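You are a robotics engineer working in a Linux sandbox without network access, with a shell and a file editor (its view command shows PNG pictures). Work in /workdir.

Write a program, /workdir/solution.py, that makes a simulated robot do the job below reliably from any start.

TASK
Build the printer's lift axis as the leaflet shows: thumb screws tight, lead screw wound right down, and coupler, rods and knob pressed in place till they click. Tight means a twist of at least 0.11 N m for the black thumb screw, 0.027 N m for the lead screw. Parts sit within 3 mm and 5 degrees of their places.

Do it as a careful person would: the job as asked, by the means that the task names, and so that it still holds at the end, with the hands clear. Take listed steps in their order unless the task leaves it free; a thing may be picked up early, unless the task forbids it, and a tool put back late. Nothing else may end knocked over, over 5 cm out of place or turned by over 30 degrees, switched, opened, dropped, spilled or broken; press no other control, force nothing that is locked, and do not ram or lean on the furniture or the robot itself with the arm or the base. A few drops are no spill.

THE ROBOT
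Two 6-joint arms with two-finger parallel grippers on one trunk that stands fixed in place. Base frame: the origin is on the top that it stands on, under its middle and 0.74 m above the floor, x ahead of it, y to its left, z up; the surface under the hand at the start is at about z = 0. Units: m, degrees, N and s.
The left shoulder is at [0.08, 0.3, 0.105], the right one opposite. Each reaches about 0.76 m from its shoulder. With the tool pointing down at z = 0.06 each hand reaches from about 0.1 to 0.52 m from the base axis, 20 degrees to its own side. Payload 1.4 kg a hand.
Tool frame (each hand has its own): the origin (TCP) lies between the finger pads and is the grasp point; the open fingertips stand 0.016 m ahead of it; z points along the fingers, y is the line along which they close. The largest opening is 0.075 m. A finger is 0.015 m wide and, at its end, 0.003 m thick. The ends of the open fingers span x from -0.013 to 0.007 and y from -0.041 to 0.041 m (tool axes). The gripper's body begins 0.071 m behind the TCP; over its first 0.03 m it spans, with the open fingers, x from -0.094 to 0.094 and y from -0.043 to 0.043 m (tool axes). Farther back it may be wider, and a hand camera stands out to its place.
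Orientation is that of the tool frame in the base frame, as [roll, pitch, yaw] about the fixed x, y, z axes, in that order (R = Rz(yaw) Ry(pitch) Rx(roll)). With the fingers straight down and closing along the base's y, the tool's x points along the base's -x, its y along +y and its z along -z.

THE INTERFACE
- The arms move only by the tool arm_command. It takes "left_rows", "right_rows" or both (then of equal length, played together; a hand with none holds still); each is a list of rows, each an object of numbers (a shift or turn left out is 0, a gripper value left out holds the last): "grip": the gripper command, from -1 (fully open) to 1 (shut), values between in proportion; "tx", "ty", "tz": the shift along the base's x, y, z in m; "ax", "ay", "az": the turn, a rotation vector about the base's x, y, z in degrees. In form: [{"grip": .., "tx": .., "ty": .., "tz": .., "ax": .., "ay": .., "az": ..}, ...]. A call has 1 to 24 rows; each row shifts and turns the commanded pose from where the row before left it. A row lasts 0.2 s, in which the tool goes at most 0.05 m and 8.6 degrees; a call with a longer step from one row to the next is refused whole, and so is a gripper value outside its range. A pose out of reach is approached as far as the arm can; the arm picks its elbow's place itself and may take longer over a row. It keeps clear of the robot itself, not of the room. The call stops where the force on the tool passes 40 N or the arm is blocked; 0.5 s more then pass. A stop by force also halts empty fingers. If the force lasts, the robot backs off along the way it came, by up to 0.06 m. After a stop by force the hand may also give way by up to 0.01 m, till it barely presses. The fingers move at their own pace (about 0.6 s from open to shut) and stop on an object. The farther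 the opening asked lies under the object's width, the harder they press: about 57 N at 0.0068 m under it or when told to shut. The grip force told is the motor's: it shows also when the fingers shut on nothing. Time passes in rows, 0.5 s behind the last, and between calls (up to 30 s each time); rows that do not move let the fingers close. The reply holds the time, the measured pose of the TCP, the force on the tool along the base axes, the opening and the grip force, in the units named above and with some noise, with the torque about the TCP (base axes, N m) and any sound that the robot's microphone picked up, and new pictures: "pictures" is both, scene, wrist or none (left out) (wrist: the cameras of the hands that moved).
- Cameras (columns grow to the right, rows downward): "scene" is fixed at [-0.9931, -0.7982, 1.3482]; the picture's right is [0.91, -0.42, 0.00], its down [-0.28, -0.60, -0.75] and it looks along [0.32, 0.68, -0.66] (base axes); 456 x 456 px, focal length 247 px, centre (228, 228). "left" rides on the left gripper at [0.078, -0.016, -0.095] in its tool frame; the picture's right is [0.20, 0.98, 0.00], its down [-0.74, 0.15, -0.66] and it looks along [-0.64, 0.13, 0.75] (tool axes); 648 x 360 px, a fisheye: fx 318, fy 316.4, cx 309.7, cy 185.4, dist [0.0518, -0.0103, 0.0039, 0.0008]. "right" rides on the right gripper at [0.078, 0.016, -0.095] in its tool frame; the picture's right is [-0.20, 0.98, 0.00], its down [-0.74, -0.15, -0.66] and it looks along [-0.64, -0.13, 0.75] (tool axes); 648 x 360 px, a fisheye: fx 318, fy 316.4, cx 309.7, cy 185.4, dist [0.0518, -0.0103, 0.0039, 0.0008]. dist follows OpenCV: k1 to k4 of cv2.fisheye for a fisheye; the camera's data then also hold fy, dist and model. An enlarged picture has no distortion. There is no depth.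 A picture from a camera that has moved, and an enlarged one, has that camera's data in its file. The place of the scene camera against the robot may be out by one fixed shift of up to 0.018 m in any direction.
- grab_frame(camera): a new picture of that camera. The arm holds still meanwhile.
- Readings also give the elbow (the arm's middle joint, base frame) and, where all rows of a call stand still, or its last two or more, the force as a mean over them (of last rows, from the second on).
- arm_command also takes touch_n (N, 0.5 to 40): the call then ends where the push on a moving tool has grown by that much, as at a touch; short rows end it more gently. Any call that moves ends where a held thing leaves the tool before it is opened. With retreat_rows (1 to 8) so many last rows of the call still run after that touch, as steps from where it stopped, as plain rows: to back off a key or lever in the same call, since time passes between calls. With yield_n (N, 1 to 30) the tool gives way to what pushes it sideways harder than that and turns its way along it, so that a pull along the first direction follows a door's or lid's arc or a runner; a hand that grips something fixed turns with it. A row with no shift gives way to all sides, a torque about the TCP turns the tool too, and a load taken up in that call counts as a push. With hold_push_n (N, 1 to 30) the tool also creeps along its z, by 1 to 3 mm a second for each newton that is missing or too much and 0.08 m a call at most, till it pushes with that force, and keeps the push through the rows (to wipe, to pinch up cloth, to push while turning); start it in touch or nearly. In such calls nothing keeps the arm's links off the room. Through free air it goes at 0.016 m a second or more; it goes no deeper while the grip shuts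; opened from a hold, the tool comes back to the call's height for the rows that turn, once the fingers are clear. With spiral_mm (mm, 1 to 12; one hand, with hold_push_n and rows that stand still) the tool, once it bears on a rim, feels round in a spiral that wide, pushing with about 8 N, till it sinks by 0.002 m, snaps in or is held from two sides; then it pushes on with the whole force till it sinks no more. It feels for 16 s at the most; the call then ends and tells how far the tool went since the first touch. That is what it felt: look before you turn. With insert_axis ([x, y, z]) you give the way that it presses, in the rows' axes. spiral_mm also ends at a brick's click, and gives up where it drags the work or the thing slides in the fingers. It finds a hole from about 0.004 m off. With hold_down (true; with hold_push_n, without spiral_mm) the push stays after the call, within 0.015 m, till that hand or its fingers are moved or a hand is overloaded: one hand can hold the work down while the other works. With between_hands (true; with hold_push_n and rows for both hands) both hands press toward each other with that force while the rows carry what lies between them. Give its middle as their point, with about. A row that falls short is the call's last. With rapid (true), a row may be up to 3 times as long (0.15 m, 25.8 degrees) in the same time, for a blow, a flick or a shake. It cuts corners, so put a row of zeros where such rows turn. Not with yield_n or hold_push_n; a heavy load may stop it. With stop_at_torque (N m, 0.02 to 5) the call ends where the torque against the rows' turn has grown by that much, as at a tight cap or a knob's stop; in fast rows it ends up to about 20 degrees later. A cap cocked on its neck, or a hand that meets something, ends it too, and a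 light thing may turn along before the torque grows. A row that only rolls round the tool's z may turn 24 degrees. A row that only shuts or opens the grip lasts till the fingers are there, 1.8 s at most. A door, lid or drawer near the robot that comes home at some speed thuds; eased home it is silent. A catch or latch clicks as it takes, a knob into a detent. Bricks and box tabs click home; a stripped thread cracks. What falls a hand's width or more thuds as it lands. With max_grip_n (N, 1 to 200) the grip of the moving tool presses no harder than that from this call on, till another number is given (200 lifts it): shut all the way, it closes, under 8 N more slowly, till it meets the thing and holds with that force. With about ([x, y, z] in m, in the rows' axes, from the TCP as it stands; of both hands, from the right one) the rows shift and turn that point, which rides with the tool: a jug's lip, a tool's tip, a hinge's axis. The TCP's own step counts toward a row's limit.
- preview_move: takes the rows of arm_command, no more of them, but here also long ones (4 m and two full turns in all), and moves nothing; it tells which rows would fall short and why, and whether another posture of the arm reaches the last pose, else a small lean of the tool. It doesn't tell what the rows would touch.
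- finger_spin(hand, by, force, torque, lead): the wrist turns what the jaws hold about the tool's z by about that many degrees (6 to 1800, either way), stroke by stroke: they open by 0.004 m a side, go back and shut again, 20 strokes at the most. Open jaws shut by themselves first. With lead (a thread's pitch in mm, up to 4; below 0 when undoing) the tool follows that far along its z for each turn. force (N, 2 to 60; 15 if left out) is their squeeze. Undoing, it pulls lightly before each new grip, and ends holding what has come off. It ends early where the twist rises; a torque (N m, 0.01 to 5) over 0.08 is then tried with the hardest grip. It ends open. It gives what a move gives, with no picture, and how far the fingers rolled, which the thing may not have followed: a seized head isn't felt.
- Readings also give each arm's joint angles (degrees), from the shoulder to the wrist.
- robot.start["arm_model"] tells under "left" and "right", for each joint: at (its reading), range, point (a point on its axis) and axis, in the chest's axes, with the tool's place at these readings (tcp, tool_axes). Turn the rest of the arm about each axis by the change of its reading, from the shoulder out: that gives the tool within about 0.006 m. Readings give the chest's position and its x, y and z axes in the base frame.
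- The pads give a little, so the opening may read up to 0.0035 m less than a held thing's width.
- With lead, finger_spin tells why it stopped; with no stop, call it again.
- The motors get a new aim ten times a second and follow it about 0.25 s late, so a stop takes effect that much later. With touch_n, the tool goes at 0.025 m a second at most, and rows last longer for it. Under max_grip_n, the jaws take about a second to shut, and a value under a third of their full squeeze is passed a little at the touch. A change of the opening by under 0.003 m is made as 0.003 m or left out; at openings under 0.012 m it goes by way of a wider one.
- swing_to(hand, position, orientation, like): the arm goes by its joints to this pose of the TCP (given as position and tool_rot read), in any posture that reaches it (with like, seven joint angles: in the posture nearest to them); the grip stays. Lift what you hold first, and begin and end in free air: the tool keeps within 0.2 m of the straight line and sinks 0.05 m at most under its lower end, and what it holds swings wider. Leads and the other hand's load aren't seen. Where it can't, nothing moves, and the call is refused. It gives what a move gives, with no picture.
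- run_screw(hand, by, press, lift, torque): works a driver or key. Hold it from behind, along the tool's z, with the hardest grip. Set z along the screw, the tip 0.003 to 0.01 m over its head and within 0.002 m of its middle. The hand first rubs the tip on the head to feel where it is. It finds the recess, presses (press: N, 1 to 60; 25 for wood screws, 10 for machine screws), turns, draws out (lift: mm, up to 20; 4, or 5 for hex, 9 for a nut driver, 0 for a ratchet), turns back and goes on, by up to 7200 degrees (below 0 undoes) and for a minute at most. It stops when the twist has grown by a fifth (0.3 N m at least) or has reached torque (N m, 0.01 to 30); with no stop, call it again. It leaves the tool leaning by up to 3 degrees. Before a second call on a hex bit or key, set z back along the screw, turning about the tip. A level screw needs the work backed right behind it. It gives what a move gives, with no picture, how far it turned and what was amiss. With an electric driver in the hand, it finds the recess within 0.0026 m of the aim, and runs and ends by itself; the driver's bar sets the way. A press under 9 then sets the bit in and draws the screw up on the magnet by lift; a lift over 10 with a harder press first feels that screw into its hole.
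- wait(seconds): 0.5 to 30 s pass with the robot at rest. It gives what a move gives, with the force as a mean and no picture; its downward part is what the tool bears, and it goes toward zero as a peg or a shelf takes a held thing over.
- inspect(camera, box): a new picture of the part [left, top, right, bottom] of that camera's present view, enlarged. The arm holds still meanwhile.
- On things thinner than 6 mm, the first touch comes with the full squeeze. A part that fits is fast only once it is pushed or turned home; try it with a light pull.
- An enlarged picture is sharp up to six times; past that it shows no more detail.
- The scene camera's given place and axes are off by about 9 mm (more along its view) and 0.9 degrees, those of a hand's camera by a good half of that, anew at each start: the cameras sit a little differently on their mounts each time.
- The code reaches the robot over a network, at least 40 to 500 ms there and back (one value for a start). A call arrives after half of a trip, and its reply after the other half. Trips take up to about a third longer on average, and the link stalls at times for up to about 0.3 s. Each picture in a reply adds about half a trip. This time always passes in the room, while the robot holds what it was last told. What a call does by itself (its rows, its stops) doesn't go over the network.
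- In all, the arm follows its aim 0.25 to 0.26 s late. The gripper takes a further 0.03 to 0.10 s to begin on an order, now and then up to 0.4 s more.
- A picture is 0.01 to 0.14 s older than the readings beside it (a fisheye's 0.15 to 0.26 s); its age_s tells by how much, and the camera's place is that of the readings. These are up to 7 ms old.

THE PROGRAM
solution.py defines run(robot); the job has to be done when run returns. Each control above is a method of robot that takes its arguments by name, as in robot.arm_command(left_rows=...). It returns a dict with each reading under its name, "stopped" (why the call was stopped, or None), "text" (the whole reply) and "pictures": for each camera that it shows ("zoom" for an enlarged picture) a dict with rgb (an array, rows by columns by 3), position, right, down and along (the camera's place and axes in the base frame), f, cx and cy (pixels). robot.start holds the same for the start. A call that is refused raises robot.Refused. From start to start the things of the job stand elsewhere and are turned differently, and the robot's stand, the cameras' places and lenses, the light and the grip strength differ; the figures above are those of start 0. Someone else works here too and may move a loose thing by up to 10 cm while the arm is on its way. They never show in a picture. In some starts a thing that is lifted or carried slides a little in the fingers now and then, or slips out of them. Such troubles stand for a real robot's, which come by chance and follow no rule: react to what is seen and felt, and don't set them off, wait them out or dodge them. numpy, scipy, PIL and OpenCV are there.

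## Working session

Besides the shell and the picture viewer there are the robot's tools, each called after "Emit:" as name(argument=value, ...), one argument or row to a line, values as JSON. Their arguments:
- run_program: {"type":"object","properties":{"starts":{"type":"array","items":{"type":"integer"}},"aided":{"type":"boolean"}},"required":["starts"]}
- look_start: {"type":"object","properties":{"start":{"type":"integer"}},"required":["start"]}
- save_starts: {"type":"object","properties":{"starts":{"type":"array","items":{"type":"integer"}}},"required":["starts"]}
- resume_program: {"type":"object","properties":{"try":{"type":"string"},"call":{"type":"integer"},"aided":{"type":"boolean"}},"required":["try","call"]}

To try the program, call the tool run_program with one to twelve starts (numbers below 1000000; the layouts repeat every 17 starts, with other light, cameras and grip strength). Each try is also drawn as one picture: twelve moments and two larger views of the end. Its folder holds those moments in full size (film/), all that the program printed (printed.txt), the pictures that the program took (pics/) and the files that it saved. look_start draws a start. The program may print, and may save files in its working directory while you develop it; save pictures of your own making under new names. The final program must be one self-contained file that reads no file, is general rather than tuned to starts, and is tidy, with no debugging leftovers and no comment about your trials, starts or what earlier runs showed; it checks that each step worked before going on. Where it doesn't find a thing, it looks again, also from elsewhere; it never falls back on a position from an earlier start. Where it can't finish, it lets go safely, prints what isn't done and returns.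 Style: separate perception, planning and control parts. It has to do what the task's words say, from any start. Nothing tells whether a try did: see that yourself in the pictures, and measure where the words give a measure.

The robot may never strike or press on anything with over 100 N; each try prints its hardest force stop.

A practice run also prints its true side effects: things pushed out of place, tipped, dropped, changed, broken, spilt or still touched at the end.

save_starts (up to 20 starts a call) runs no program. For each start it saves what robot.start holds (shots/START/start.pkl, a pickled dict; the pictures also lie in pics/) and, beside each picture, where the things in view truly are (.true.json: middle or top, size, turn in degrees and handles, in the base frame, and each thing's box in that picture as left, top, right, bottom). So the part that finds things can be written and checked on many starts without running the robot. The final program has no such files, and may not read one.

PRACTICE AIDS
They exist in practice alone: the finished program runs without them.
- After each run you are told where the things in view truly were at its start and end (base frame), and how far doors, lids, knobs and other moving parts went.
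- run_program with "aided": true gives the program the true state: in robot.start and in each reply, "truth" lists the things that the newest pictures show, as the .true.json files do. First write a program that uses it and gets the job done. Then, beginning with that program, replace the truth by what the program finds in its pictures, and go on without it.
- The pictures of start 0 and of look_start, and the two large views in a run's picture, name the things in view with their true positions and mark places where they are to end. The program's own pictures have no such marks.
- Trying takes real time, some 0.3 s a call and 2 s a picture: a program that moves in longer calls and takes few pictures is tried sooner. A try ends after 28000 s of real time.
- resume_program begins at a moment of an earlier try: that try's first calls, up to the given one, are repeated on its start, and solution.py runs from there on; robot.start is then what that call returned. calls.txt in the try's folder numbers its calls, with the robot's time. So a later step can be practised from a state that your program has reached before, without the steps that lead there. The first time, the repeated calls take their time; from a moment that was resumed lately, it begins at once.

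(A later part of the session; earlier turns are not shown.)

```bash
cd /workdir/dev; cat src/g_tgrasp.py
```

```text
class Hold:
    """A way to pinch a part: its width there, the heights and sideways places of the pinch (best first)
    how much wider the fingers open to take it and the way they leave it by, in the tool's axes; all in mm.
    An endwise pinch closes along the part's axis."""

    TILTS = np.array([0, 10, 20, 26, 32, 38, 44, 50, 55, 60, 70, 80, 90, 105, 120, 135, 150, 165])

    def __init__(self, width, heights, places=(0,), spare=13, way_out=(0, 0, -45), endwise=False):
        self.width, self.heights, self.places = width * MM, np.array(heights) * MM, np.array(places) * MM
        self.spare, self.way_out, self.endwise = spare * MM, np.array(way_out) * MM, endwise
        options = list(itertools.product(enumerate(self.heights), self.places, np.union1d(self.TILTS, -self.TILTS),
                                         np.array([0, 2, 3.5, 5]) * MM))
        across = turn(X, 90) if endwise else np.eye(4)
        self.tools = np.array([shift(place, 0, height) @ across @ turn(Y, -tilt) @ DOWN @ shift(*-PINCH - depth * Z)
                               for (_, height), place, tilt, depth in options])
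        self.costs = np.array([0.25 * rank + 40 * abs(place) + 300 * depth for (rank, _), place, _, depth in options])
        self.shallow = np.array([depth > 0 for *_, depth in options])

    def narrow(self):
        return Hold(self.width / MM, self.heights / MM, self.places / MM, 6, self.way_out / MM)

    def backed(self, poses, share=1.0):
        return poses @ shift(*share * self.way_out)

    def grasps(self, name, pose=np.eye(4)):
        """Tool poses in a part's frame that come at it from above, and their costs; a fallen part may be pinched less deep."""
        steep = ((pose @ spins_of(name, pose))[:, 2, :3] @ self.tools[:, :3, 2].T).min(0) < -np.cos(np.radians(48))
        chosen = steep & (~self.shallow | (lean_of(pose) > 45))
        return self.tools[chosen], self.costs[chosen]


SIDEWAYS = (-30, 0, -10)
HOLDS = {
    'foot': Hold(54, (21,), (36, -36, 42, -42)),
    'motor': Hold(42, (30, 32.5)),
    'strap': Hold(34, (8.6, 9.4), (0, 18, -18)),
    'screw': Hold(17, (27,)),
    'coupler': Hold(19, (15, 18)),
    'rod': Hold(10, (108, 116, 100, 125, 135), way_out=SIDEWAYS),
    'sleeve': Hold(20, (48, 54, 40, 30, 20, 12)),
    'carriage': Hold(34, (9.2, 10), (0, 22, -22)),
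    'bushing': Hold(21, (20.5,)),
    'lead screw': Hold(8, (85, 95, 105, 75, 65), way_out=SIDEWAYS),
    'top block': Hold(34, (9.5, 11), (0, 22, -22)),
    'knob': Hold(26, (9.5, 11)),
}
WEIGHTS = {'foot': 2.0, 'motor': 2.7, 'rod': 1.0, 'carriage': 0.5, 'lead screw': 0.5, 'top block': 0.5}
SPARE_TO_LEAVE, HOVER = 0.008, 0.016


def hold_of(name):
    return HOLDS[kind_of(name)]


def holds_for(name, pose):
    """The usual hold of a part, then those for one that lies close to something."""
    length = bounds(shape_of(name))[1][2] / MM
    holds = [hold_of(name), hold_of(name).narrow()]
    if 75 < lean_of(pose) < 105 and length < 62:
        holds.append(Hold(length, (length / 2,), spare=9, endwise=True))
    return holds


def spins_of(name, pose):
    """The turns about its axis under which a part at this pose looks the same and can be pinched level."""
    count, first = symmetry_of(name) or 24, 0.0
    if is_lying(pose):
        count, first = 2, 0.0 if symmetry_of(name) else heading(pose[2, :2])
    return np.array([turn(Z, first + 360 * k / count) for k in range(count)])


class Seat:
    """Where a part is to go and how it gets there; heights are in mm above that place.

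    At each entry the part meets something narrow, at its rest it stops by its own weight, and it may
    be let go by as much as its fall above that. The guides are the parts that it is fitted to."""

    def __init__(self, pose, entries=(), guides=(), rest=0, fall=0, push=0, thread=None, parent='foot'):
        self.pose, self.parent, self.guides, self.push, self.thread = pose, parent, guides, push, thread
        self.entries, self.rest, self.fall = np.array(entries) * MM, rest * MM, fall * MM
        self.top = max(self.entries, default=0.0)

    def falls(self):
        return [fall for fall in np.array([0, 5, 10, 16, 24, 34, 46]) * MM if fall <= self.fall]


class Thread:
    """A thread's pitch in mm, how it is held and squeezed (N) for winding, and the twist (N m) that it is given.

    The fingers follow the sinking screw over its last so many mm."""

    def __init__(self, pitch, hold, squeeze, twist, follow=0):
        self.pitch, self.hold, self.squeeze, self.twist, self.follow = pitch * MM, hold, squeeze, twist, follow * MM


class Move:
    """A planned way to take a part: by which hand, under which spin of the part, and where it will be left."""

    def __init__(self, cost, hand, hold, grasp, spin, seat):
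        self.cost, self.hand, self.hold, self.grasp, self.spin, self.seat = cost, hand, hold, grasp, spin, seat


def station_costs(full, bare, hold, poses, rises, push):
    """For tool poses at which a part is taken or left: how poor each is; inf where it can't be done.

    The open hand must be able to back off, the hand with the part to stand so much higher, and the
    motors to aim far enough for the push."""
    stops = [(full, hold.backed(poses, share)) for share in (0, 0.33, 1)]
    stops += [(bare, moved(poses, rise * Z)) for rise in rises]
    cost = (np.degrees(np.arccos(np.clip(-poses[:, 2, 2], -1, 1))) / 32) ** 2
    alive = np.flatnonzero(np.all([full.slack(full.belief.solve(full.hand, stop)) > 1.5 for _, stop in stops], 0))
    if push and len(alive):
        q = full.belief.solve(full.hand, poses[alive])
        ahead = yielding(full.hand, q, push)
        cost[alive] += 0.4 * np.maximum(0, 2 - full.slack(q + ahead)) + (push / strongest_push(full.hand, q)) ** 2
    for space, stop in stops:
        q, gap = space.postures(stop[alive], 1.5)
        good = gap >= 0.0008
        alive, q, gap = alive[good], q[good], gap[good]
        cost[alive] += 0.6 * np.exp(-gap / 0.003) + 0.5 * np.exp(-space.slack(q) / 4) + 0.1 * (q[:, 4] / 40) ** 2 + space.ill_luck(q)
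    result = np.full(len(poses), np.inf)
    result[alive] = cost[alive]
    return result


class Planner:
    """Chooses hands, grasps, viewpoints and spots on the table."""

    def __init__(self, link, belief):
        self.link, self.belief, self.clutter = link, belief, list(UNSEEN)

    def parts(self, without=None):
        return [block for name in self.belief.parts() if name != without for block in blocks_of(name, self.belief.pose(name))]

    def blocks(self, without=None):
        return self.clutter + self.parts(without)

    def body(self, hand, postures=()):
        q = np.vstack([self.belief.true_joints(hand), *postures])
        return body_balls(self.belief, hand, q, self.link.opening(hand))

    def space(self, hand, others_postures=(), opening=None):
        """The room as it is now, and with the other arm also at these postures."""
        held, cargo = self.belief.held_by(hand), None
        if held:
            cargo = part_balls(held)
            cargo[:, :3] = apply(self.belief.local[held], cargo[:, :3])
        return Space(self.belief, hand, self.blocks(held), opening or self.link.opening(hand), cargo,
                     self.body(OTHER[hand], others_postures))

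    def stations(self, hand, name, pose, hold, grasps, rises, spare, push=0):
        """For each grasp: the cost of taking or leaving a part at a pose, and the best spin for it."""
        spins, blocks, opening = spins_of(name, pose), self.blocks(name), hold.width + spare
        full = Space(self.belief, hand, blocks + blocks_of(name, pose), opening)
        poses = (pose @ spins @ grasps[:, None]).reshape(-1, 4, 4)
        cost = station_costs(full, Space(self.belief, hand, blocks, opening), hold, poses, rises, push).reshape(-1, len(spins))
        return cost.min(1), spins[cost.argmin(1)]

    def lift_for(self, name):
        """How far a part is raised to be free of what it stands in."""
        if self.belief.parent[name] == 'foot':
            return SEATS[name].top + HOVER - self.misfit(name)[0][2]
        return 0.032 if name in RACKED else 0.02

    def misfit(self, name):
        """How far a part on the foot lies from its seat, and by what angle it is turned from it."""
        T = inverse(SEATS[name].pose) @ self.belief.local[name]
        turned = wrap(yaw_of(T), 360 / symmetry_of(name)) if symmetry_of(name) else 0.0
        return apply(T, middle_of(name)) - middle_of(name), float(np.hypot(lean_of(T), turned))

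    def taking(self, hand, name, pose, hold, grasps):
        return self.stations(hand, name, pose, hold, grasps, [self.lift_for(name)], hold.spare)

    def leaving(self, hand, name, seat, hold, grasps):
        """For each grasp: the cost of bringing a part to its seat, its spin there and the height it is let go at."""
        cost, spins = np.full(len(grasps), np.inf), np.tile(np.eye(4), (len(grasps), 1, 1))
        heights = np.zeros(len(grasps))
        for fall in seat.falls():
            open_ = np.flatnonzero(cost > 90 * fall + 1)
            if len(open_):
                height = (0.0 if seat.push else seat.rest) + fall
                rises = np.linspace(0, seat.top + HOVER - height, 2 + int(seat.top / 0.04))[1:]
                pose = moved(self.belief.pose(seat.parent) @ seat.pose, height * Z)
                new, spin = self.stations(hand, name, pose, hold, grasps[open_], rises, SPARE_TO_LEAVE, seat.push / 2)
                better = new + 90 * fall < cost[open_]
                chosen = open_[better]
                cost[chosen], spins[chosen], heights[chosen] = new[better] + 90 * fall, spin[better], height
        return cost, spins, heights

    def direct(self, name, pose, seat, hold):
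        """The best way to bring a part from a pose to a seat in one hand, or None."""
        grasps, costs = hold.grasps(name, pose)
        moves = []
        for hand in HANDS:
            take, spins = self.taking(hand, name, pose, hold, grasps)
            possible = np.flatnonzero(np.isfinite(take))
            if len(possible):
                total = (costs + take)[possible] + self.leaving(hand, name, seat, hold, grasps[possible])[0]
                best = possible[total.argmin()]
                moves.append(Move(total.min(), hand, hold, grasps[best], spins[best], seat))
        return min((move for move in moves if move.cost < np.inf), key=lambda move: move.cost, default=None)

    def pressing(self, name, seat):
        """The best way to pinch a part that rests on its seat, so as to push it home; or None."""
        hold, moves = hold_of(name), []
        grasps, costs = hold.grasps(name)
        for hand in HANDS:
            cost, spins = self.stations(hand, name, self.belief.pose(name), hold, grasps, [], SPARE_TO_LEAVE, 2 * seat.push)
            best = (cost + costs).argmin()
            moves.append(Move(cost[best] + costs[best], hand, hold, grasps[best], spins[best], seat))
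        return min((move for move in moves if move.cost < np.inf), key=lambda move: move.cost, default=None)

    def free_spots(self, name):
        """A few spots on the table with room for a part, near it and in good reach."""
        grid = np.array(list(itertools.product(np.arange(0.1, 0.46, 0.015), np.arange(-0.48, 0.48, 0.015), [0.008])))
        room = np.min([block.distance(grid) for block in self.blocks(name) + TRUNK], 0)
        spare = room - reach_of(name)
        wishes = [self.belief.pose(name)[:2, 3], (0.28, 0.0), (0.38, 0.0), (0.32, 0.2), (0.32, -0.2), (0.2, 0.1), (0.2, -0.1)]
        cost = cdist(wishes, grid[:, :2]) + 4 * np.maximum(0, 0.035 - spare) + (spare < 0.008)
        return grid[np.unique(cost.argmin(1)), :2]

    def rests(self, name):
        """Steady poses for a part on free spots of the table."""
        rests = [rest for rest in resting_poses(name)
                 if lean_of(rest) < 120 and abs(rest[2, 1]) < 0.5 and heart_of(name)[2] * rest[2, 2] < 2 * hold_of(name).width]
        if name in ('carriage', 'top block') and lean_of(self.belief.pose(name)) > 70:
            rests.append(laid_down(name, turn(Y, 90)))
        return [on_table(*spot, yaw) @ rest for spot, rest in itertools.product(self.free_spots(name), rests)
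                for yaw in yaws_of(name, rest, 45 if is_lying(rest) else 30)]

    def relay(self, name, seat, hold):
        """The best move to a spot on the table from which a part can be brought on to its seat, or None."""
        pose, moves = self.belief.pose(name), []
        for via in self.rests(name):
            first = self.direct(name, pose, Seat(via, parent='base'), hold)
            if first:
                onward = self.direct(name, via, seat, hold_of(name))
                first.cost = 0.5 * first.cost + 2 + (onward.cost if onward else 20 + lean_of(via) / 20)
                moves.append(first)
        return min(moves, key=lambda move: move.cost, default=None)

    def refuge(self, hand, name, hold):
        """The best place to set a held part down: on the table or in its hole of the stand."""
        seats = [Seat(pose, parent='base', fall=16) for pose in self.rests(name)]
        if name in RACKED and 'stand' in self.belief.local:
            seats.append(Seat(RACKED[name], [(top_of('stand')[2] - RACKED[name][2, 3]) / MM], fall=5, parent='stand'))
        costs = [self.leaving(hand, name, seat, hold, inverse(self.belief.local[name])[None])[0][0] for seat in seats]
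        return seats[int(np.argmin(costs))]

    def strain(self, foot):
        """The cost of the hardest part to fit with the foot at a pose; round parts can be fitted from any side."""
        before, worst = self.belief.snapshot(), 0.0
        self.belief.local['foot'] = foot
        for name, seat in SEATS.items():
            if symmetry_of(name) and worst < np.inf:
                grasps, costs = hold_of(name).grasps(name)
                worst = max(worst, min((costs + self.leaving(hand, name, seat, hold_of(name), grasps)[0]).min() for hand in HANDS))
            self.belief.put(name, 'foot', seat.pose, spread(1, 1))
        self.belief.go_back(before)
        return worst

    def foot_site(self):
        """A pose a little way off at which the foot serves better than where it stands, or None."""
        foot, balls = self.belief.pose('foot'), part_balls('foot')
        best = (min(self.strain(foot), 99) - 1.5, None)
        ways = [(0, 0)] + [0.03 * np.array([np.cos(a), np.sin(a)]) for a in np.radians(np.arange(0, 360, 60))]
        for way, angle in itertools.product(ways, (0, 22, -22)) if best[0] > 4 else ():
            site = moved(foot, np.r_[way, 0.0]) @ turn(Z, angle)
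            if gaps(apply(site, balls[:, :3] * [1, 1, 0]) + 0.01 * Z, 0.0, self.blocks('foot') + TRUNK).min() > 0.0095:
                best = min(best, (self.strain(site) + 10 * norm(way) + abs(angle) / 100, site), key=lambda option: option[0])
        return best[1]

    def transfer(self, name, seat):
        """The next move that brings a part toward its seat."""
        pose = self.belief.pose(name)
        for hold in holds_for(name, pose):
            grasps = hold.grasps(name, pose)[0]
            if len(grasps) and any(np.isfinite(self.taking(hand, name, pose, hold, grasps)[0]).any() for hand in HANDS):
                moves = [None if hold.endwise else self.direct(name, pose, seat, hold)]
                if moves[0] is None or moves[0].cost > 9:
                    moves.append(self.relay(name, seat, hold))
                if any(moves):
                    return min(filter(None, moves), key=lambda move: move.cost)
        return None

    def lookouts(self, hand, target, distances, elevations, others_postures=(), berth=0.022, tried=(), along=None):
        """Postures from which a hand's camera sees a point, best along some line, and how poor each is."""
        space, mount = self.space(hand, others_postures), self.belief.local[camera_of(hand)]
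        for rolls, asides in (((-22, 0, 22), (0,)), ((-50, 0, 50), (-32, 32))):
            poses = viewing_poses(mount, target, distances, elevations, rolls, asides)
            q, gap = space.postures(poses, 3)
            if (gap > berth).sum() > 8:
                break
        q, eye = q[gap > berth], (poses[gap > berth] @ mount)[:, :3, 3]
        distance = np.linalg.norm(eye - target, axis=1)
        sight = target + unit(eye - target)[:, None] * np.array([12, 18, 25, 33, 42, 52, 64, 78, 94, 112, 135])[:, None] * MM
        hidden = (gaps(sight, 0.002, space.blocks) < 0).any(1)
        shaded = (cdist(sight[:, 3:].reshape(-1, 3), space.other[0]) < space.other[1] + 0.012).any(1).reshape(-1, 8).any(1)
        cost = 2.0 * hidden + 3.0 * shaded + 6 * distance + space.ill_luck(q)
        cost += np.linalg.norm((q - self.belief.true_joints(hand)) * JOINT_SWEEP, axis=1)
        if along is not None:
            aligned = np.abs(unit(eye - target) @ along)
            q, eye, cost = q[aligned > 0.33], eye[aligned > 0.33], (cost + 5 * (1 - aligned))[aligned > 0.33]
        for place in tried:
            cost += 3 * np.exp(-(np.linalg.norm(unit(eye - target) - unit(place - target), axis=1) / 0.5) ** 2)
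        return q, cost

    def strokes(self, name, seat):
        """The hand, grasp and tool headings that wind a screw farthest in one stroke, and the heading to come by; or None."""
        hold, best = seat.thread.hold, (0.0, None)
        axis = frame(origin=(self.belief.pose(seat.parent) @ seat.pose)[:3, 3])
        grasps, costs = hold.grasps(name)
        angles = np.arange(0, -360, -10.0)
        poses = axis @ np.array([turn(Z, angle) for angle in angles]) @ grasps[:, None]
        raised = moved(poses, seat.thread.follow * Z)
        for hand in HANDS:
            space = Space(self.belief, hand, self.blocks(name), hold.width + hold.spare)
            q, gap = space.postures(poses, 4)
            free = (gap > 0.0012) & (space.postures(raised, 4)[1] > 0.0012)
            doors = np.all([space.postures(hold.backed(raised, share), 2)[1] > 0.0012 for share in (0.33, 0.67, 1)], 0)
            onward = free & np.roll(free, -1, 1) & (np.abs(np.roll(q, -1, 1) - q).max(2) < 25)
            for grasp, cost, row, door, postures in zip(grasps, costs, onward, doors, q):
                lengths = [np.r_[np.roll(row, -first), False].argmin() for first in range(len(row))]
                first = int(np.argmax(lengths))
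                steps = np.arange(lengths[first] + 1)
                ways_in = steps[np.roll(door, -first)[steps]]
                cost += 5 * space.ill_luck(np.roll(postures, -first, 0)[steps]).max()
                merit = lengths[first] / (1 + 0.1 * cost + (180 - lean_of(grasp)) / 100)
                if lengths[first] > 2 and len(ways_in) and merit > best[0]:
                    headings = angles[first] - 10 * steps
                    best = (merit, (hand, grasp, headings, headings[ways_in[len(ways_in) // 3]]))
        return best[1]
```

```bash
cd /workdir/dev; cat src/h_control.py
```

```text
# ======================================================================================
# Control
# ======================================================================================

class Setback(Exception):
    """Something did not go as planned; the step may be tried again."""


class Link:
    """Talks to the robot and keeps its newest readings."""

    def __init__(self, robot, belief):
        self.robot, self.belief = robot, belief
        self.readings, self.clicks = {}, 0
        self.take(robot.start)

    def take(self, reply):
        self.readings.update(reply)
        self.clicks += any(line.startswith('heard') and ('snap' in line or 'click' in line) for line in reply['text'].splitlines())
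        for hand in HANDS:
            if hand + '_position' in reply:
                q = solve_joints(hand, self.read_pose(hand))
                coarse = joints_of(hand, reply[hand + '_joint angles'])
                self.belief.note_joints(hand, q if np.abs(q - coarse).max() < 0.5 else coarse)
        return reply

    def call(self, control, **arguments):
        try:
            reply = getattr(self.robot, control)(**arguments)
        except self.robot.Refused as refusal:
            raise Setback(f'{control} was refused: {refusal}') from refusal
        TRACE('call', control=control, arguments=arguments, reply=reply)
        return self.take(reply)

    def picture(self, hand, box=None):
        if box is None:
            return self.call('grab_frame', camera=hand)['pictures'][hand]
        return self.call('inspect', camera=hand, box=box)['pictures']['zoom']

    def read_pose(self, hand):
        axes = Rotation.from_euler('xyz', self.readings[hand + '_tool_rot'], degrees=True).as_matrix()
        return frame(axes, self.readings[hand + '_position'])

    def opening(self, hand):
        return self.readings[hand + '_gripper_width']

    def force(self, hand):
        return np.array(self.readings[hand + '_wrist_force'])

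    def clock(self):
        return self.readings['clock']


def row_between(A, B):
    shift_, turn_ = B[:3, 3] - A[:3, 3], np.degrees(to_twist(frame(B[:3, :3] @ A[:3, :3].T))[3:])
    return dict(zip(('tx', 'ty', 'tz', 'ax', 'ay', 'az'), map(float, np.r_[shift_, turn_])))


def grip_for(opening):
    return float(np.clip(1 - opening / 0.0378, -1, 1)) if opening < FULL_OPENING - 0.001 else -1.0


class Arm:
    """Moves one hand to true poses.

    The joints are springs with friction, so each is aimed ahead by its slack and by what the load
    and the wanted push bend it."""

    USUAL_SLACK = np.array([0.2, 0.3, 0.45, 0.38, 0.36, 0.4])
    USUAL_TRAIL = np.array([0.0, 0.17, -0.3, 0.12, -0.1, 0.0])

    def __init__(self, link, belief, hand):
        self.link, self.belief, self.hand = link, belief, hand
        self.aim = belief.reading[hand].copy()
        self.trail, self.slack = self.USUAL_TRAIL.copy(), self.USUAL_SLACK.copy()
        self.weight = self.push = 0.0

    def joints(self):
        return self.belief.true_joints(self.hand)

    def pose(self):
        return self.belief.pose(self.hand)

    def opening(self):
        return self.link.opening(self.hand)

    def carry(self, weight):
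        self.weight = self.belief.load[self.hand] = weight

    def send(self, aims, grip=None, rest=0, **options):
        """Plays one row for each aim of the joints; gives the last reply."""
        poses = tool_at(self.hand, np.vstack([self.aim, aims]))
        rows = [row_between(A, B) for A, B in zip(poses, poses[1:])] + [{} for _ in range(rest)]
        if grip is not None:
            rows[0]['grip'] = grip
        for first in range(0, len(rows), 24):
            reply = self.link.call('arm_command', **{self.hand + '_rows': rows[first:first + 24]}, **options)
            if 'out of reach' in reply['text']:
                self.find_aim()
                return {**reply, 'stopped': 'a pose was out of reach'}
            if reply['stopped']:
                self.lose_aim()
                return reply
        self.aim = aims[-1].copy()
        return reply

    def lose_aim(self):
        self.aim, self.push = self.belief.reading[self.hand].copy(), 0.0
        self.belief.load[self.hand] = self.weight

    def find_aim(self):
        """Sets the motors' aim to where the arm stands."""
        self.lose_aim()
        self.link.call('swing_to', hand=self.hand, position=self.link.readings[self.hand + '_position'],
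                       orientation=self.link.readings[self.hand + '_tool_rot'], like=self.link.readings[self.hand + '_joint angles'])

    def follow(self, path, pace=1.0, grip=None, rest=1, push=None, twist=0.0, **options):
        """Goes through true postures from where the arm stands.

        A push (N, downward) is given where the hand touches something, a twist (N m) turns it about the vertical."""
        path = np.vstack([self.joints(), path])
        start = self.belief.reading[self.hand]
        fine = np.linspace(0, len(path) - 1, max(40, 4 * len(path)))
        path = np.c_[tuple(np.interp(fine, np.arange(len(path)), joint) for joint in path.T)]
        ahead = path[np.minimum(np.arange(len(path)) + 10, len(path) - 1)]
        behind = path[np.maximum(np.arange(len(path)) - (30 if len(fine) == 40 else 10), 0)]
        way = np.where(np.abs(ahead - behind) > 0.025, np.sign(ahead - behind), 0.0)
        pushes = np.interp(np.arange(len(path)), [0, 39], [self.push, push or 0.0])
        self.push = push or 0.0
        self.belief.load[self.hand] = self.weight - self.push
        readings = self.belief.readings_for(self.hand, path, np.where(way == 0, self.belief.play[self.hand], way))
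        bend = yielding(self.hand, path, self.weight - pushes)
        bend -= twist * joint_twists(chain(self.hand, path[-1]))[5] / STIFFNESS
        aims = np.clip(readings + self.trail + way * self.slack - bend, LOWEST - [0, 0, 20, 0, 0, 0], HIGHEST)
        reply = self.send(self.paced(aims, pace), grip, rest, **options)
        if push is None:
            if reply['stopped']:
                raise Setback(f'the {self.hand} arm stopped: {reply["stopped"]}')
            self.learn_friction(way[-1], self.belief.reading[self.hand] - start, readings[-1] - start)
        return reply

    def paced(self, aims, pace):
        """Picks the aims that make rows of even length, with a gentle start and end."""
        aims = np.vstack([np.linspace(self.aim, aims[0], 12), aims[1:]])
        poses = tool_at(self.hand, aims)
        steps = np.linalg.norm(np.diff(poses[:, :3, 3], axis=0), axis=1) / 0.042
        turns = np.linalg.norm(np.diff(poses[:, :3, :3], axis=0), axis=(1, 2)) / np.sqrt(2) / np.radians(7.4)
        rows = np.r_[0, np.cumsum(np.maximum(steps, turns) / pace + 1e-9)]
        count = int(np.ceil(rows[-1]))
        lengths = np.r_[0.6, np.ones(count - 1), 0.4] if rows[-1] > 0.6 else np.ones(1)
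        marks = np.cumsum(lengths) / lengths.sum() * rows[-1]
        return np.c_[tuple(np.interp(marks, rows, joint) for joint in aims.T)]

    def learn_friction(self, way, went, asked):
        short = np.clip(asked - went, -0.7, 0.7)
        stuck = np.abs(went) < 0.05
        short = np.where(stuck, way * np.minimum(np.abs(asked), 0.15), short)
        self.trail = np.clip(self.trail + 0.3 * short, self.USUAL_TRAIL - 1.2, self.USUAL_TRAIL + 1.2)
        self.slack = np.clip(self.slack + 0.05 * way * short, 0.3 * self.USUAL_SLACK, 2 * self.USUAL_SLACK)

    def line(self, goal, point=(0, 0, 0)):
        """Postures that carry a point of the tool straight to where it lies at the goal pose."""
        at = shift(*point)
        A, B = self.pose() @ at, goal @ at
        twist = to_twist(inverse(A) @ B)
        count = 1 + int(max(norm(twist[:3]) / 0.006, np.degrees(norm(twist[3:])) / 3))
        return self.postures([between(A, B, share) @ inverse(at) for share in np.arange(1, count + 1) / count])

    def postures(self, poses):
        path = self.belief.solve(self.hand, np.array(poses))
        beyond = np.maximum(LOWEST - path, path - HIGHEST) + self.belief.errors[self.hand][0] * np.sign(-path)
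        if not (beyond < 3).all() or np.abs(np.diff(np.vstack([self.joints(), path]), axis=0)).max() > 40:
            raise Setback('a pose is out of reach')
        return path

    def glide(self, goal, point=(0, 0, 0), pace=0.5, **options):
        return self.follow(self.line(goal, point), pace, **options)

    def miss(self, goal, point):
        return apply(self.pose(), point) - apply(goal, point)

    def settle(self, goal, point=(0, 0, 0), within=0.0005, tries=10):
        """Corrects the pose till a point of the tool is over its place; gives the sideways miss."""
        for attempt in range(tries):
            miss = self.miss(goal, point)
            TRACE('settle', miss=(miss * 1e3).round(1), dq=(self.joints() - self.belief.solve(self.hand, goal)).round(2))
            if norm(miss * [1, 1, 0.4]) < within * (1 + 0.1 * attempt) and norm(to_twist(inverse(goal) @ self.pose())[3:]) < 0.015:
                break
            self.glide(goal, point, rest=0)
        TRACE('settled', q=self.belief.reading[self.hand], F=self.link.force(self.hand))
        return norm(self.miss(goal, point)[:2])

    def grip(self, opening, force=None):
        limit = {} if force is None else {'max_grip_n': force}
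        return self.link.call('arm_command', **{self.hand + '_rows': [{'grip': grip_for(opening)}]}, **limit)
```

```bash
cd /workdir/dev; cat src/i_skills.py
```

```text
# Joint angles of the left arm, high above everything, from which its camera sees its side of the table.
SURVEY_POSTURES = np.array([[-24, -14, 93, 79, 15, -52], [-52, -26, 101, 77, 27, -58], [-28, 4, 68, 67, 28, -107],
                            [10, -30, 96, 77, 11, -71], [45, -35, 113, 75, 43, -101], [65, -5, 99, 71, 37, -105],
                            [52, -1, 77, 83, -11, 103], [10, -36, 96, 82, -32, 105]], float)
PARKED = np.array([42.0, -26, 100, 78, 0, 0])
UNSEEN = [Block(shift(0.3, 0, 0.09), (1, 1, 0.09)), Block(shift(0.68, 0, 0.14), (0.3, 1, 0.135))]


def pecks_for(name):
    """Small changes of a part's pose by which it is tried at a narrow place, in their order."""
    near, far = ([shift(radius * np.cos(a), radius * np.sin(a)) for a in np.radians([0, 180, 90, 270]) + radius / MM]
                 for radius in (1.3 * MM, 2.4 * MM))
    turns = [turn(Z, angle) for angle in (1.6, -1.6, 3, -3) if symmetry_of(name)]
    return [np.eye(4)] * 2 + turns[:2] + near + turns[2:] + far


def mirrored(hand, q):
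    return q * [SIDE[hand], 1, 1, 1, SIDE[hand], SIDE[hand]]


class Hands:
    """What the two arms can do with the parts."""

    def __init__(self, link, belief, eyes, planner):
        self.link, self.belief, self.eyes, self.planner = link, belief, eyes, planner
        self.arms, self.hold = {hand: Arm(link, belief, hand) for hand in HANDS}, {}

    # ---- Getting about

    def travel(self, hand, q, berth=0.018):
        arm = self.arms[hand]
        space = self.planner.space(hand)
        for share in (1.0, 0.55, 0.25):
            route = space.route(arm.joints(), q, share * berth)
            if route is not None:
                for posture in route:
                    arm.follow([posture], min(0.6 if self.belief.held_by(hand) else 1.0, 2 * share), rest=int(np.array_equal(posture, q)))
                return
        raise NoWay(f'the {hand} arm finds no free way')

    def rise(self, hand):
        """Lifts a hand from where it stands at the start, clear of what may be between its fingers."""
        arm = self.arms[hand]
        start = arm.pose()
        x, y = start[:2, 3]
        for place, tilt, pace in (((x, y, 0.14), 3, 0.5), ((x - 0.01, y, 0.23), 23, 1), ((min(x, 0.26), y, 0.23), 23, 1)):
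            arm.glide(shift(*place) @ turn(Y, -tilt) @ frame(start[:3, :3]), pace=pace, rest=0)

    def assume(self, hand, posture):
        """Goes high above the table to a posture that is given for the left arm."""
        offsets = self.belief.errors[hand][0]
        q = np.clip(mirrored(hand, posture), LOWEST + offsets + 3, HIGHEST + offsets - 3)
        if np.abs(q - self.arms[hand].joints()).max() > 6:
            self.travel(hand, q, 0.025)

    def park(self, hand):
        self.assume(hand, PARKED)

    def approach(self, hand, poses):
        """Goes to the first of these tool poses, with the other arm out of the way of them all."""
        q = self.belief.solve(hand, np.array(poses))
        if np.isnan(q).any():
            raise Setback('a pose is out of reach')
        mine, other = self.planner.body(hand, q), self.planner.body(OTHER[hand])
        if (cdist(mine[0], other[0]) - mine[1][:, None] - other[1]).min() < 0.04:
            self.park(OTHER[hand])
        try:
            self.travel(hand, q[0])
        except NoWay:
            self.park(OTHER[hand])
            self.travel(hand, q[0])

    def take_post(self, hand, postures, costs):
        """Goes to the best of some postures that can be reached; tells whether there was one."""
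        for best in np.argsort(costs)[:4]:
            if self.planner.space(hand).route(self.arms[hand].joints(), postures[best]) is not None:
                self.travel(hand, postures[best])
                return True
        return False

    def watch(self, hand, target, others_postures, along=None):
        """Points a hand's camera at a spot, clear of where the other arm will work; tells whether it could."""
        self.open_wide(hand)
        for way in (along, None) if along is not None else (None,):
            if self.take_post(hand, *self.planner.lookouts(hand, target, (0.22, 0.28, 0.35, 0.43), (20, 32, 45, 58), others_postures, along=way)):
                self.open_wide(hand)
                return True
        return False

    # ---- Taking and leaving

    def open_to(self, hand, opening):
        if abs(self.arms[hand].opening() - opening) > 0.0025:
            self.arms[hand].grip(opening, 200)

    def open_wide(self, hand):
        """Gets empty fingers out of their camera's view, if there is room."""
        if self.planner.space(hand, opening=FULL_OPENING).clearance(self.arms[hand].joints())[0] > 0.008:
            self.open_to(hand, FULL_OPENING)

    def take(self, name, move):
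        arm, lift = self.arms[move.hand], self.planner.lift_for(name)
        self.grasp(name, move)
        arm.carry(WEIGHTS.get(kind_of(name), 0.2))
        arm.glide(moved(arm.pose(), lift * Z), pace=0.4)

    def grasp(self, name, move):
        hand, arm, hold, spin = move.hand, self.arms[move.hand], move.hold, move.spin
        for _ in range(4):
            self.belief.reframe(name, spin)
            planned, doubts = self.belief.pose(name) @ move.grasp, resting_doubts(name, self.belief.pose(name))
            self.approach(hand, [hold.backed(planned), planned])
            self.open_to(hand, hold.width + hold.spare)
            seen = self.eyes.track([hand], name, doubts)
            if seen is False:
                raise Missing(name)
            goal = self.belief.pose(name) @ move.grasp
            if norm(goal[:3, 3] - planned[:3, 3]) < 0.008 and angle_between(goal[:3, 1], planned[:3, 1]) < 10:
                break
            (cost,), (spin,) = self.planner.taking(hand, name, self.belief.pose(name), hold, move.grasp[None])
            if cost == np.inf:
                raise Setback(f'the {name} has moved')
        else:
            raise Setback(f'the {name} does not lie still')
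        arm.glide(hold.backed(goal, 0.35), PINCH)
        if self.eyes.track([hand], name, doubts[:2] if is_lying(self.belief.pose(name)) or not seen else doubts[:1]) is False:
            arm.glide(hold.backed(goal), PINCH)
            raise Missing(name)
        self.close_on(hand, name, hold, move.grasp)

    def close_on(self, hand, name, hold, grasp):
        arm, goal = self.arms[hand], self.belief.pose(name) @ grasp
        arm.glide(goal, PINCH, pace=0.3)
        arm.settle(goal, PINCH, 0.0007)
        arm.grip(0.0, 200)
        TRACE('gripped', name=name, w=arm.opening(), miss=(arm.miss(goal, PINCH) * 1e3).round(1))
        self.hold[hand] = hold
        if not self.holds(hand):
            self.open_to(hand, hold.width + hold.spare)
            arm.glide(hold.backed(goal), PINCH)
            raise Missing(name)
        self.belief.hang(name, hand)
        self.belief.loosen(name, carried(grasp, spread([0.5, 2, 0.3], [2, 1, 2], PINCH)))
        self.belief.constrain(hand, name, inverse(grasp), np.linalg.inv(carried(grasp, spread([99, 0.25, 99], [0.3, 99, 0.3], PINCH))))

    def holds(self, hand):
        return -0.0045 < self.arms[hand].opening() - self.hold[hand].width < 0.0012

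    def let_go(self, hand, name, parent):
        arm = self.arms[hand]
        arm.grip(self.hold[hand].width + SPARE_TO_LEAVE, 200)
        self.belief.hang(name, parent)
        arm.carry(0.0)
        arm.glide(self.hold[hand].backed(arm.pose()))

    def dropped(self, hand):
        """The part that has slipped out of a hand, if any."""
        name = self.belief.held_by(hand)
        if name:
            self.link.call('wait', seconds=1.0)
            if self.arms[hand].opening() < 0.5 * self.hold[hand].width:
                self.belief.hang(name, 'base')
                self.arms[hand].carry(0.0)
                return name
        return None


class NoWay(Setback):
    """An arm is hemmed in."""


class BadGrasp(Setback):
    """A part has to be set down and taken anew."""


class Missing(Setback):
    """A part is not where it was thought to be."""

    def __init__(self, name):
        super().__init__(f'the {name} is not where it was')
        self.name = name


def resting_doubts(name, pose):
    """By how much a part at rest may have shifted and turned about the vertical: a little, more, and more yet if it can roll."""
    if symmetry_of(name) or is_lying(pose):
        turns = np.array([0.02, 0.02, 1.0])
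    else:
        turns = np.array([0.5, 0.5, 0.02]) if kind_of(name) in ('rod', 'lead screw', 'screw') else np.full(3, 0.02)
    level = inverse(pose) @ frame(origin=apply(pose, heart_of(name)))
    doubts = [carried(level, spread([size, size, 0.05], turns * size)) for size in (1.0, 6.0)]
    if is_lying(pose) and not symmetry_of(name):
        doubts.append(carried(level @ turn(Z, heading(pose[:3, 2])), spread([6, 18, 0.05], turns * 14)))
    return doubts


class Fitting:
    """Brings one held part onto its seat, watched by both cameras."""

    def __init__(self, hands, hand, name, seat, in_place=False):
        self.hands, self.belief, self.eyes, self.link = hands, hands.belief, hands.eyes, hands.link
        self.hand, self.arm, self.name, self.seat = hand, hands.arms[hand], name, seat
        self.grasp, self.offset, self.cameras = inverse(self.belief.local[name]), np.eye(4), [hand]
        self.clicks = self.link.clicks
        if in_place:
            pose = self.belief.relative(seat.parent, name)[0]
            self.goal, self.lowest = seat.pose @ turn(Z, yaw_of(inverse(seat.pose) @ pose)), 0.0
            return
        cost, spins, heights = hands.planner.leaving(hand, name, seat, hands.hold[hand], self.grasp[None])
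        if not np.isfinite(cost[0]):
            raise BadGrasp(f'the {name} cannot reach its place in this grasp')
        self.goal, self.lowest = seat.pose @ spins[0], heights[0]

    def place(self):
        """The pose that the part is to have: its seat, shifted as its guides are."""
        pose = self.belief.pose(self.seat.parent) @ self.goal
        strays = [apply(self.belief.pose(guide) - self.belief.pose('foot') @ SEATS[guide].pose, top_of(guide))
                  for guide in self.seat.guides]
        return moved(pose, np.mean(strays, 0) * [1, 1, 0]) if strays else pose

    def tool(self, height):
        return moved(self.place() @ self.offset, height * Z) @ inverse(self.belief.local[self.name])

    def tip(self):
        return self.belief.local[self.name][:3, 3]

    def height(self):
        return self.belief.pose(self.name)[2, 3] - self.place()[2, 3]

    def go(self, height, pace=0.4, **options):
        reply = self.arm.glide(self.tool(height), self.tip(), pace, **options)
        if not self.hands.holds(self.hand):
            raise Setback(f'the {self.name} is not in the fingers as it was')
        return reply

    def arrive(self):
        stations = [self.tool(height) for height in (self.seat.top + HOVER, self.lowest)]
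        stations.append(self.hands.hold[self.hand].backed(stations[-1]))
        target = self.place()[:3, 3] + (self.seat.top + 0.006) * Z
        along = stations[0][:3, 1] if is_long(self.name) else None
        postures = self.belief.solve(self.hand, np.array(stations))
        if self.seat.parent != 'base' and self.hands.watch(OTHER[self.hand], target, postures, along):
            self.cameras.append(OTHER[self.hand])
        self.hands.approach(self.hand, stations)

    def look(self):
        parent = self.seat.parent
        if parent != 'base' and self.eyes.track(self.cameras[::-1], parent, resting_doubts(parent, np.eye(4))) is False:
            raise Missing(parent)
        for guide in self.seat.guides:
            self.eyes.track(self.cameras, guide, [spread([0.2, 0.2, 0.05], [0.1, 0.1, 0.3 * bool(symmetry_of(guide))])])
        slides = [carried(self.grasp, spread(np.array([1, 0.2, 1]) * size, np.array([0.2, 2, 0.2]) * size, PINCH)) for size in (0.7, 4)]
        self.eyes.track(self.cameras[::-1] if is_long(self.name) else self.cameras, self.name, slides)

    def enter(self, entry):
        """Feels the part past a narrow place."""
        depth = min(0.006, entry - self.lowest + 0.003)
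        for attempt, offset in enumerate(pecks_for(self.name)):
            if attempt:
                self.go(entry + 0.005)
            if attempt < 2 and entry == self.seat.top or attempt == 1:
                self.look()
            self.offset = offset
            self.go(entry + 0.004)
            miss = self.arm.settle(self.tool(entry + 0.002), self.tip())
            if miss > 0.005:
                break
            self.go(entry - depth, 0.12, push=0.0)
            TRACE('enter', name=self.name, attempt=attempt, miss=miss * 1e3, past=(entry - self.height()) * 1e3, F=self.link.force(self.hand))
            if self.height() < entry - min(0.003, entry - self.lowest - 0.001):
                return
        raise Setback(f'the {self.name} does not go in')

    def lower(self):
        """Brings the part down to where it is let go; where that fails, it is drawn out again."""
        try:
            if not len(self.seat.entries):
                self.look()
                self.go(self.lowest + 0.006)
                self.arm.settle(self.tool(self.lowest + 0.004), self.tip())
            for entry in self.seat.entries[self.seat.entries > self.lowest]:
                self.enter(entry)
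            floor = max(self.lowest, self.seat.rest)
            self.go(floor + 0.002, 0.3, push=0.0)
            self.go(floor - 0.002 * (self.lowest <= self.seat.rest), 0.15, push=0.0)
            TRACE('lowered', name=self.name, height=self.height() * 1e3, floor=floor * 1e3, F=self.link.force(self.hand))
            if self.height() > floor + 0.006:
                raise Setback(f'the {self.name} sticks above its place')
        except Setback:
            if self.hands.holds(self.hand):
                self.arm.glide(moved(self.arm.pose(), max(0.001, self.seat.top + HOVER - self.height()) * Z), pace=0.3)
            raise

    def clicked(self):
        return self.link.clicks > self.clicks

    def press(self):
        """Pushes harder step by step till the part clicks."""
        for push in np.arange(4, min(34, strongest_push(self.hand, self.arm.joints())), 3):
            if self.clicked() or self.go(self.height(), 0.25, push=push, rest=2)['stopped']:
                break
            TRACE('press', push=push, height=self.height() * 1e3, F=self.link.force(self.hand), lat=(self.arm.miss(self.tool(0), self.tip())[:2] * 1e3).round(1))
        self.go(self.height(), 0.4, push=0.0)

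    def release(self):
        """Lets the part go, and notes where it should now lie."""
        try:
            self.hands.let_go(self.hand, self.name, self.seat.parent)
        finally:
            pose = moved(self.goal, self.seat.rest * (not self.clicked()) * Z)
            doubt = spread([0.7, 0.7, 2], [1, 1, 0.01 + bool(symmetry_of(self.name))])
            self.belief.put(self.name, self.seat.parent, pose, doubt if self.seat.parent != 'base' else 4 * resting_doubts(self.name, pose)[0])


class Winding:
    """Turns a screw home stroke by stroke."""

    def __init__(self, hands, name):
        self.hands, self.belief, self.eyes, self.link = hands, hands.belief, hands.eyes, hands.link
        self.name, self.thread = name, SEATS[name].thread
        plan = hands.planner.strokes(name, SEATS[name])
        if plan is None:
            raise Setback(f'no hand can turn the {name}')
        self.hand, self.grasp, self.angles, self.door = plan
        self.arm, self.cameras, self.strokes = hands.arms[self.hand], [self.hand], 0
        self.opening = self.thread.hold.width + self.thread.hold.spare
        hands.hold[self.hand] = self.thread.hold

    def __enter__(self):
        stations = [self.thread.hold.backed(self.tool(self.door))] + [self.tool(angle) for angle in self.angles[::3]]
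        target = apply(self.tool(self.door), PINCH)
        if self.hands.watch(OTHER[self.hand], target, self.belief.solve(self.hand, np.array(stations))):
            self.cameras.append(OTHER[self.hand])
        self.hands.approach(self.hand, stations)
        self.hands.open_to(self.hand, self.opening)
        self.look()
        self.arm.glide(self.tool(self.door), PINCH)
        return self

    def __exit__(self, *_):
        self.hands.open_to(self.hand, self.opening)
        self.swing(self.door)
        self.arm.glide(self.thread.hold.backed(self.arm.pose()))

    def height(self):
        return self.hands.planner.misfit(self.name)[0][2]

    def tool(self, angle, sunk=0.0):
        above = max(0.0, self.height() - self.thread.follow) + sunk
        pinch = apply(self.grasp, PINCH)[2] * Z
        return frame(origin=apply(self.belief.pose(self.name), pinch - above * Z) - pinch) @ turn(Z, angle) @ self.grasp

    def angle(self):
        middle = self.angles.mean()
        return middle + wrap(yaw_of(self.arm.pose() @ inverse(self.grasp)) - middle)

    def look(self):
        if self.eyes.track(self.cameras, 'foot', resting_doubts('foot', np.eye(4))) is False:
            raise Missing('foot')
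        doubts = [spread([0.05, 0.05, size], 0.01) for size in ((0.01,) if is_long(self.name) else (0.6, 4.0))]
        if self.eyes.track(self.cameras, self.name, doubts) is False:
            raise Missing(self.name)

    def arc(self, end):
        start = self.angle()
        return np.linspace(start, end, 2 + int(abs(end - start) / 10))[1:]

    def swing(self, end):
        self.arm.follow(self.arm.postures([self.tool(angle) for angle in self.arc(end)]))

    def stroke(self, **options):
        """Takes a new grip and turns; gives the angle, the twist at its end, and whether something stopped it."""
        self.swing(self.angles[0])
        self.strokes += 1
        if self.strokes % 3 == 0:
            self.look()
        self.arm.settle(self.tool(self.angles[0]), PINCH, 0.0008, 3)
        self.arm.grip(0.0, self.thread.squeeze)
        if not self.hands.holds(self.hand):
            raise Missing(self.name)
        start, angles = self.angle(), self.arc(self.angles[-1])
        sinks = np.minimum(self.thread.pitch * (start - angles) / 360, max(0.0, self.height() + 0.001))
        reply = self.arm.follow(self.arm.postures([self.tool(*aim) for aim in zip(angles, sinks)]), 0.9, push=0.5, **options)
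        turned, twist = start - self.angle(), self.link.readings[self.hand + '_moment'][2]
        self.belief.reframe(self.name, shift(z=-min(sinks[-1], self.thread.pitch * turned / 360)))
        TRACE('stroke', name=self.name, height=self.height() * 1e3, turned=turned, twist=twist, F=self.link.force(self.hand), miss=(self.arm.miss(self.tool(self.angle()), PINCH) * 1e3).round(1))
        self.arm.glide(self.tool(self.angle() + 2), PINCH, push=0.0, rest=0)
        self.arm.grip(self.opening, 200)
        return turned, twist, reply['stopped']

    def degrees_left(self):
        return 360 * max(0.0, self.height()) / self.thread.pitch

    def till_stopped(self, times):
        """Winds till the twist has ended so many strokes in a row."""
        allowance, stops = 1.5 * self.degrees_left() + 1500, 0
        while stops < times:
            turned, _, stopped = self.stroke(stop_at_torque=self.thread.twist)
            stops, allowance = stops + 1 if stopped else 0, allowance - max(turned, 60)
            if allowance < 0:
                raise Setback(f'the {self.name} does not come tight')

    def till_slipping(self):
        """Winds all the way down and on till the fingers slip on the screw, which they do at more than its twist."""
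        left, twists = self.degrees_left(), []
        while left > 0:
            turned, twist, _ = self.stroke()
            left -= max(turned, 20)
            twists.append(twist)
        free, felt = np.median(twists[:-1]) if len(twists) > 3 else 0.0, 0
        for _ in range(5):
            felt += self.stroke()[1] > free + self.thread.twist
            if felt == 2:
                return
        raise Setback(f'the {self.name} does not come tight')


def seat_at(x, y, z, yaw=0.0):
    return shift(x * MM, y * MM, z * MM) @ turn(Z, yaw)


THUMB_THREAD = Thread(0.8, Hold(17, (28, 29.5), spare=9), squeeze=45, twist=0.15, follow=6)
LEAD_THREAD = Thread(8, Hold(8, (128, 120, 112, 104), spare=14, way_out=SIDEWAYS), squeeze=30, twist=0.04)
SEATS = {
    'motor': Seat(seat_at(0, 0, 8), [20]),
    'strap': Seat(seat_at(0, 0, 46, 90), [22, 2], ['motor']),
    'screw 1': Seat(seat_at(0, POST_Y, 36.7), [17.5], ['strap'], rest=5.3, fall=5, thread=THUMB_THREAD),
    'screw 2': Seat(seat_at(0, -POST_Y, 36.7), [17.5], ['strap'], rest=5.3, fall=5, thread=THUMB_THREAD),
    'coupler': Seat(seat_at(0, 0, 57.5), [10.5], ['motor'], rest=2, push=16),
    'rod 1': Seat(seat_at(ROD_X, 0, 8), [20], rest=2, push=20),
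    'rod 2': Seat(seat_at(-ROD_X, 0, 8), [20], rest=2, push=20),
    'sleeve 1': Seat(seat_at(ROD_X, 0, 28), [150], ['rod 1'], fall=46),
    'sleeve 2': Seat(seat_at(-ROD_X, 0, 28), [150], ['rod 2'], fall=46),
    'carriage': Seat(seat_at(0, 0, 88), [90], ['rod 1', 'rod 2'], fall=46),
    'bushing 1': Seat(seat_at(ROD_X, 0, 89), [89, 15], ['rod 1'], fall=10),
    'bushing 2': Seat(seat_at(-ROD_X, 0, 89), [89, 15], ['rod 2'], fall=10),
    'lead screw': Seat(seat_at(0, 0, 70.5), [37.5], ['carriage'], rest=32, thread=LEAD_THREAD),
    'top block': Seat(seat_at(0, 0, 166), [39.5, 12], ['rod 1', 'rod 2', 'lead screw'], fall=5),
    'knob': Seat(seat_at(0, 0, 193.5), [12], ['lead screw'], rest=2, push=16),
}
```

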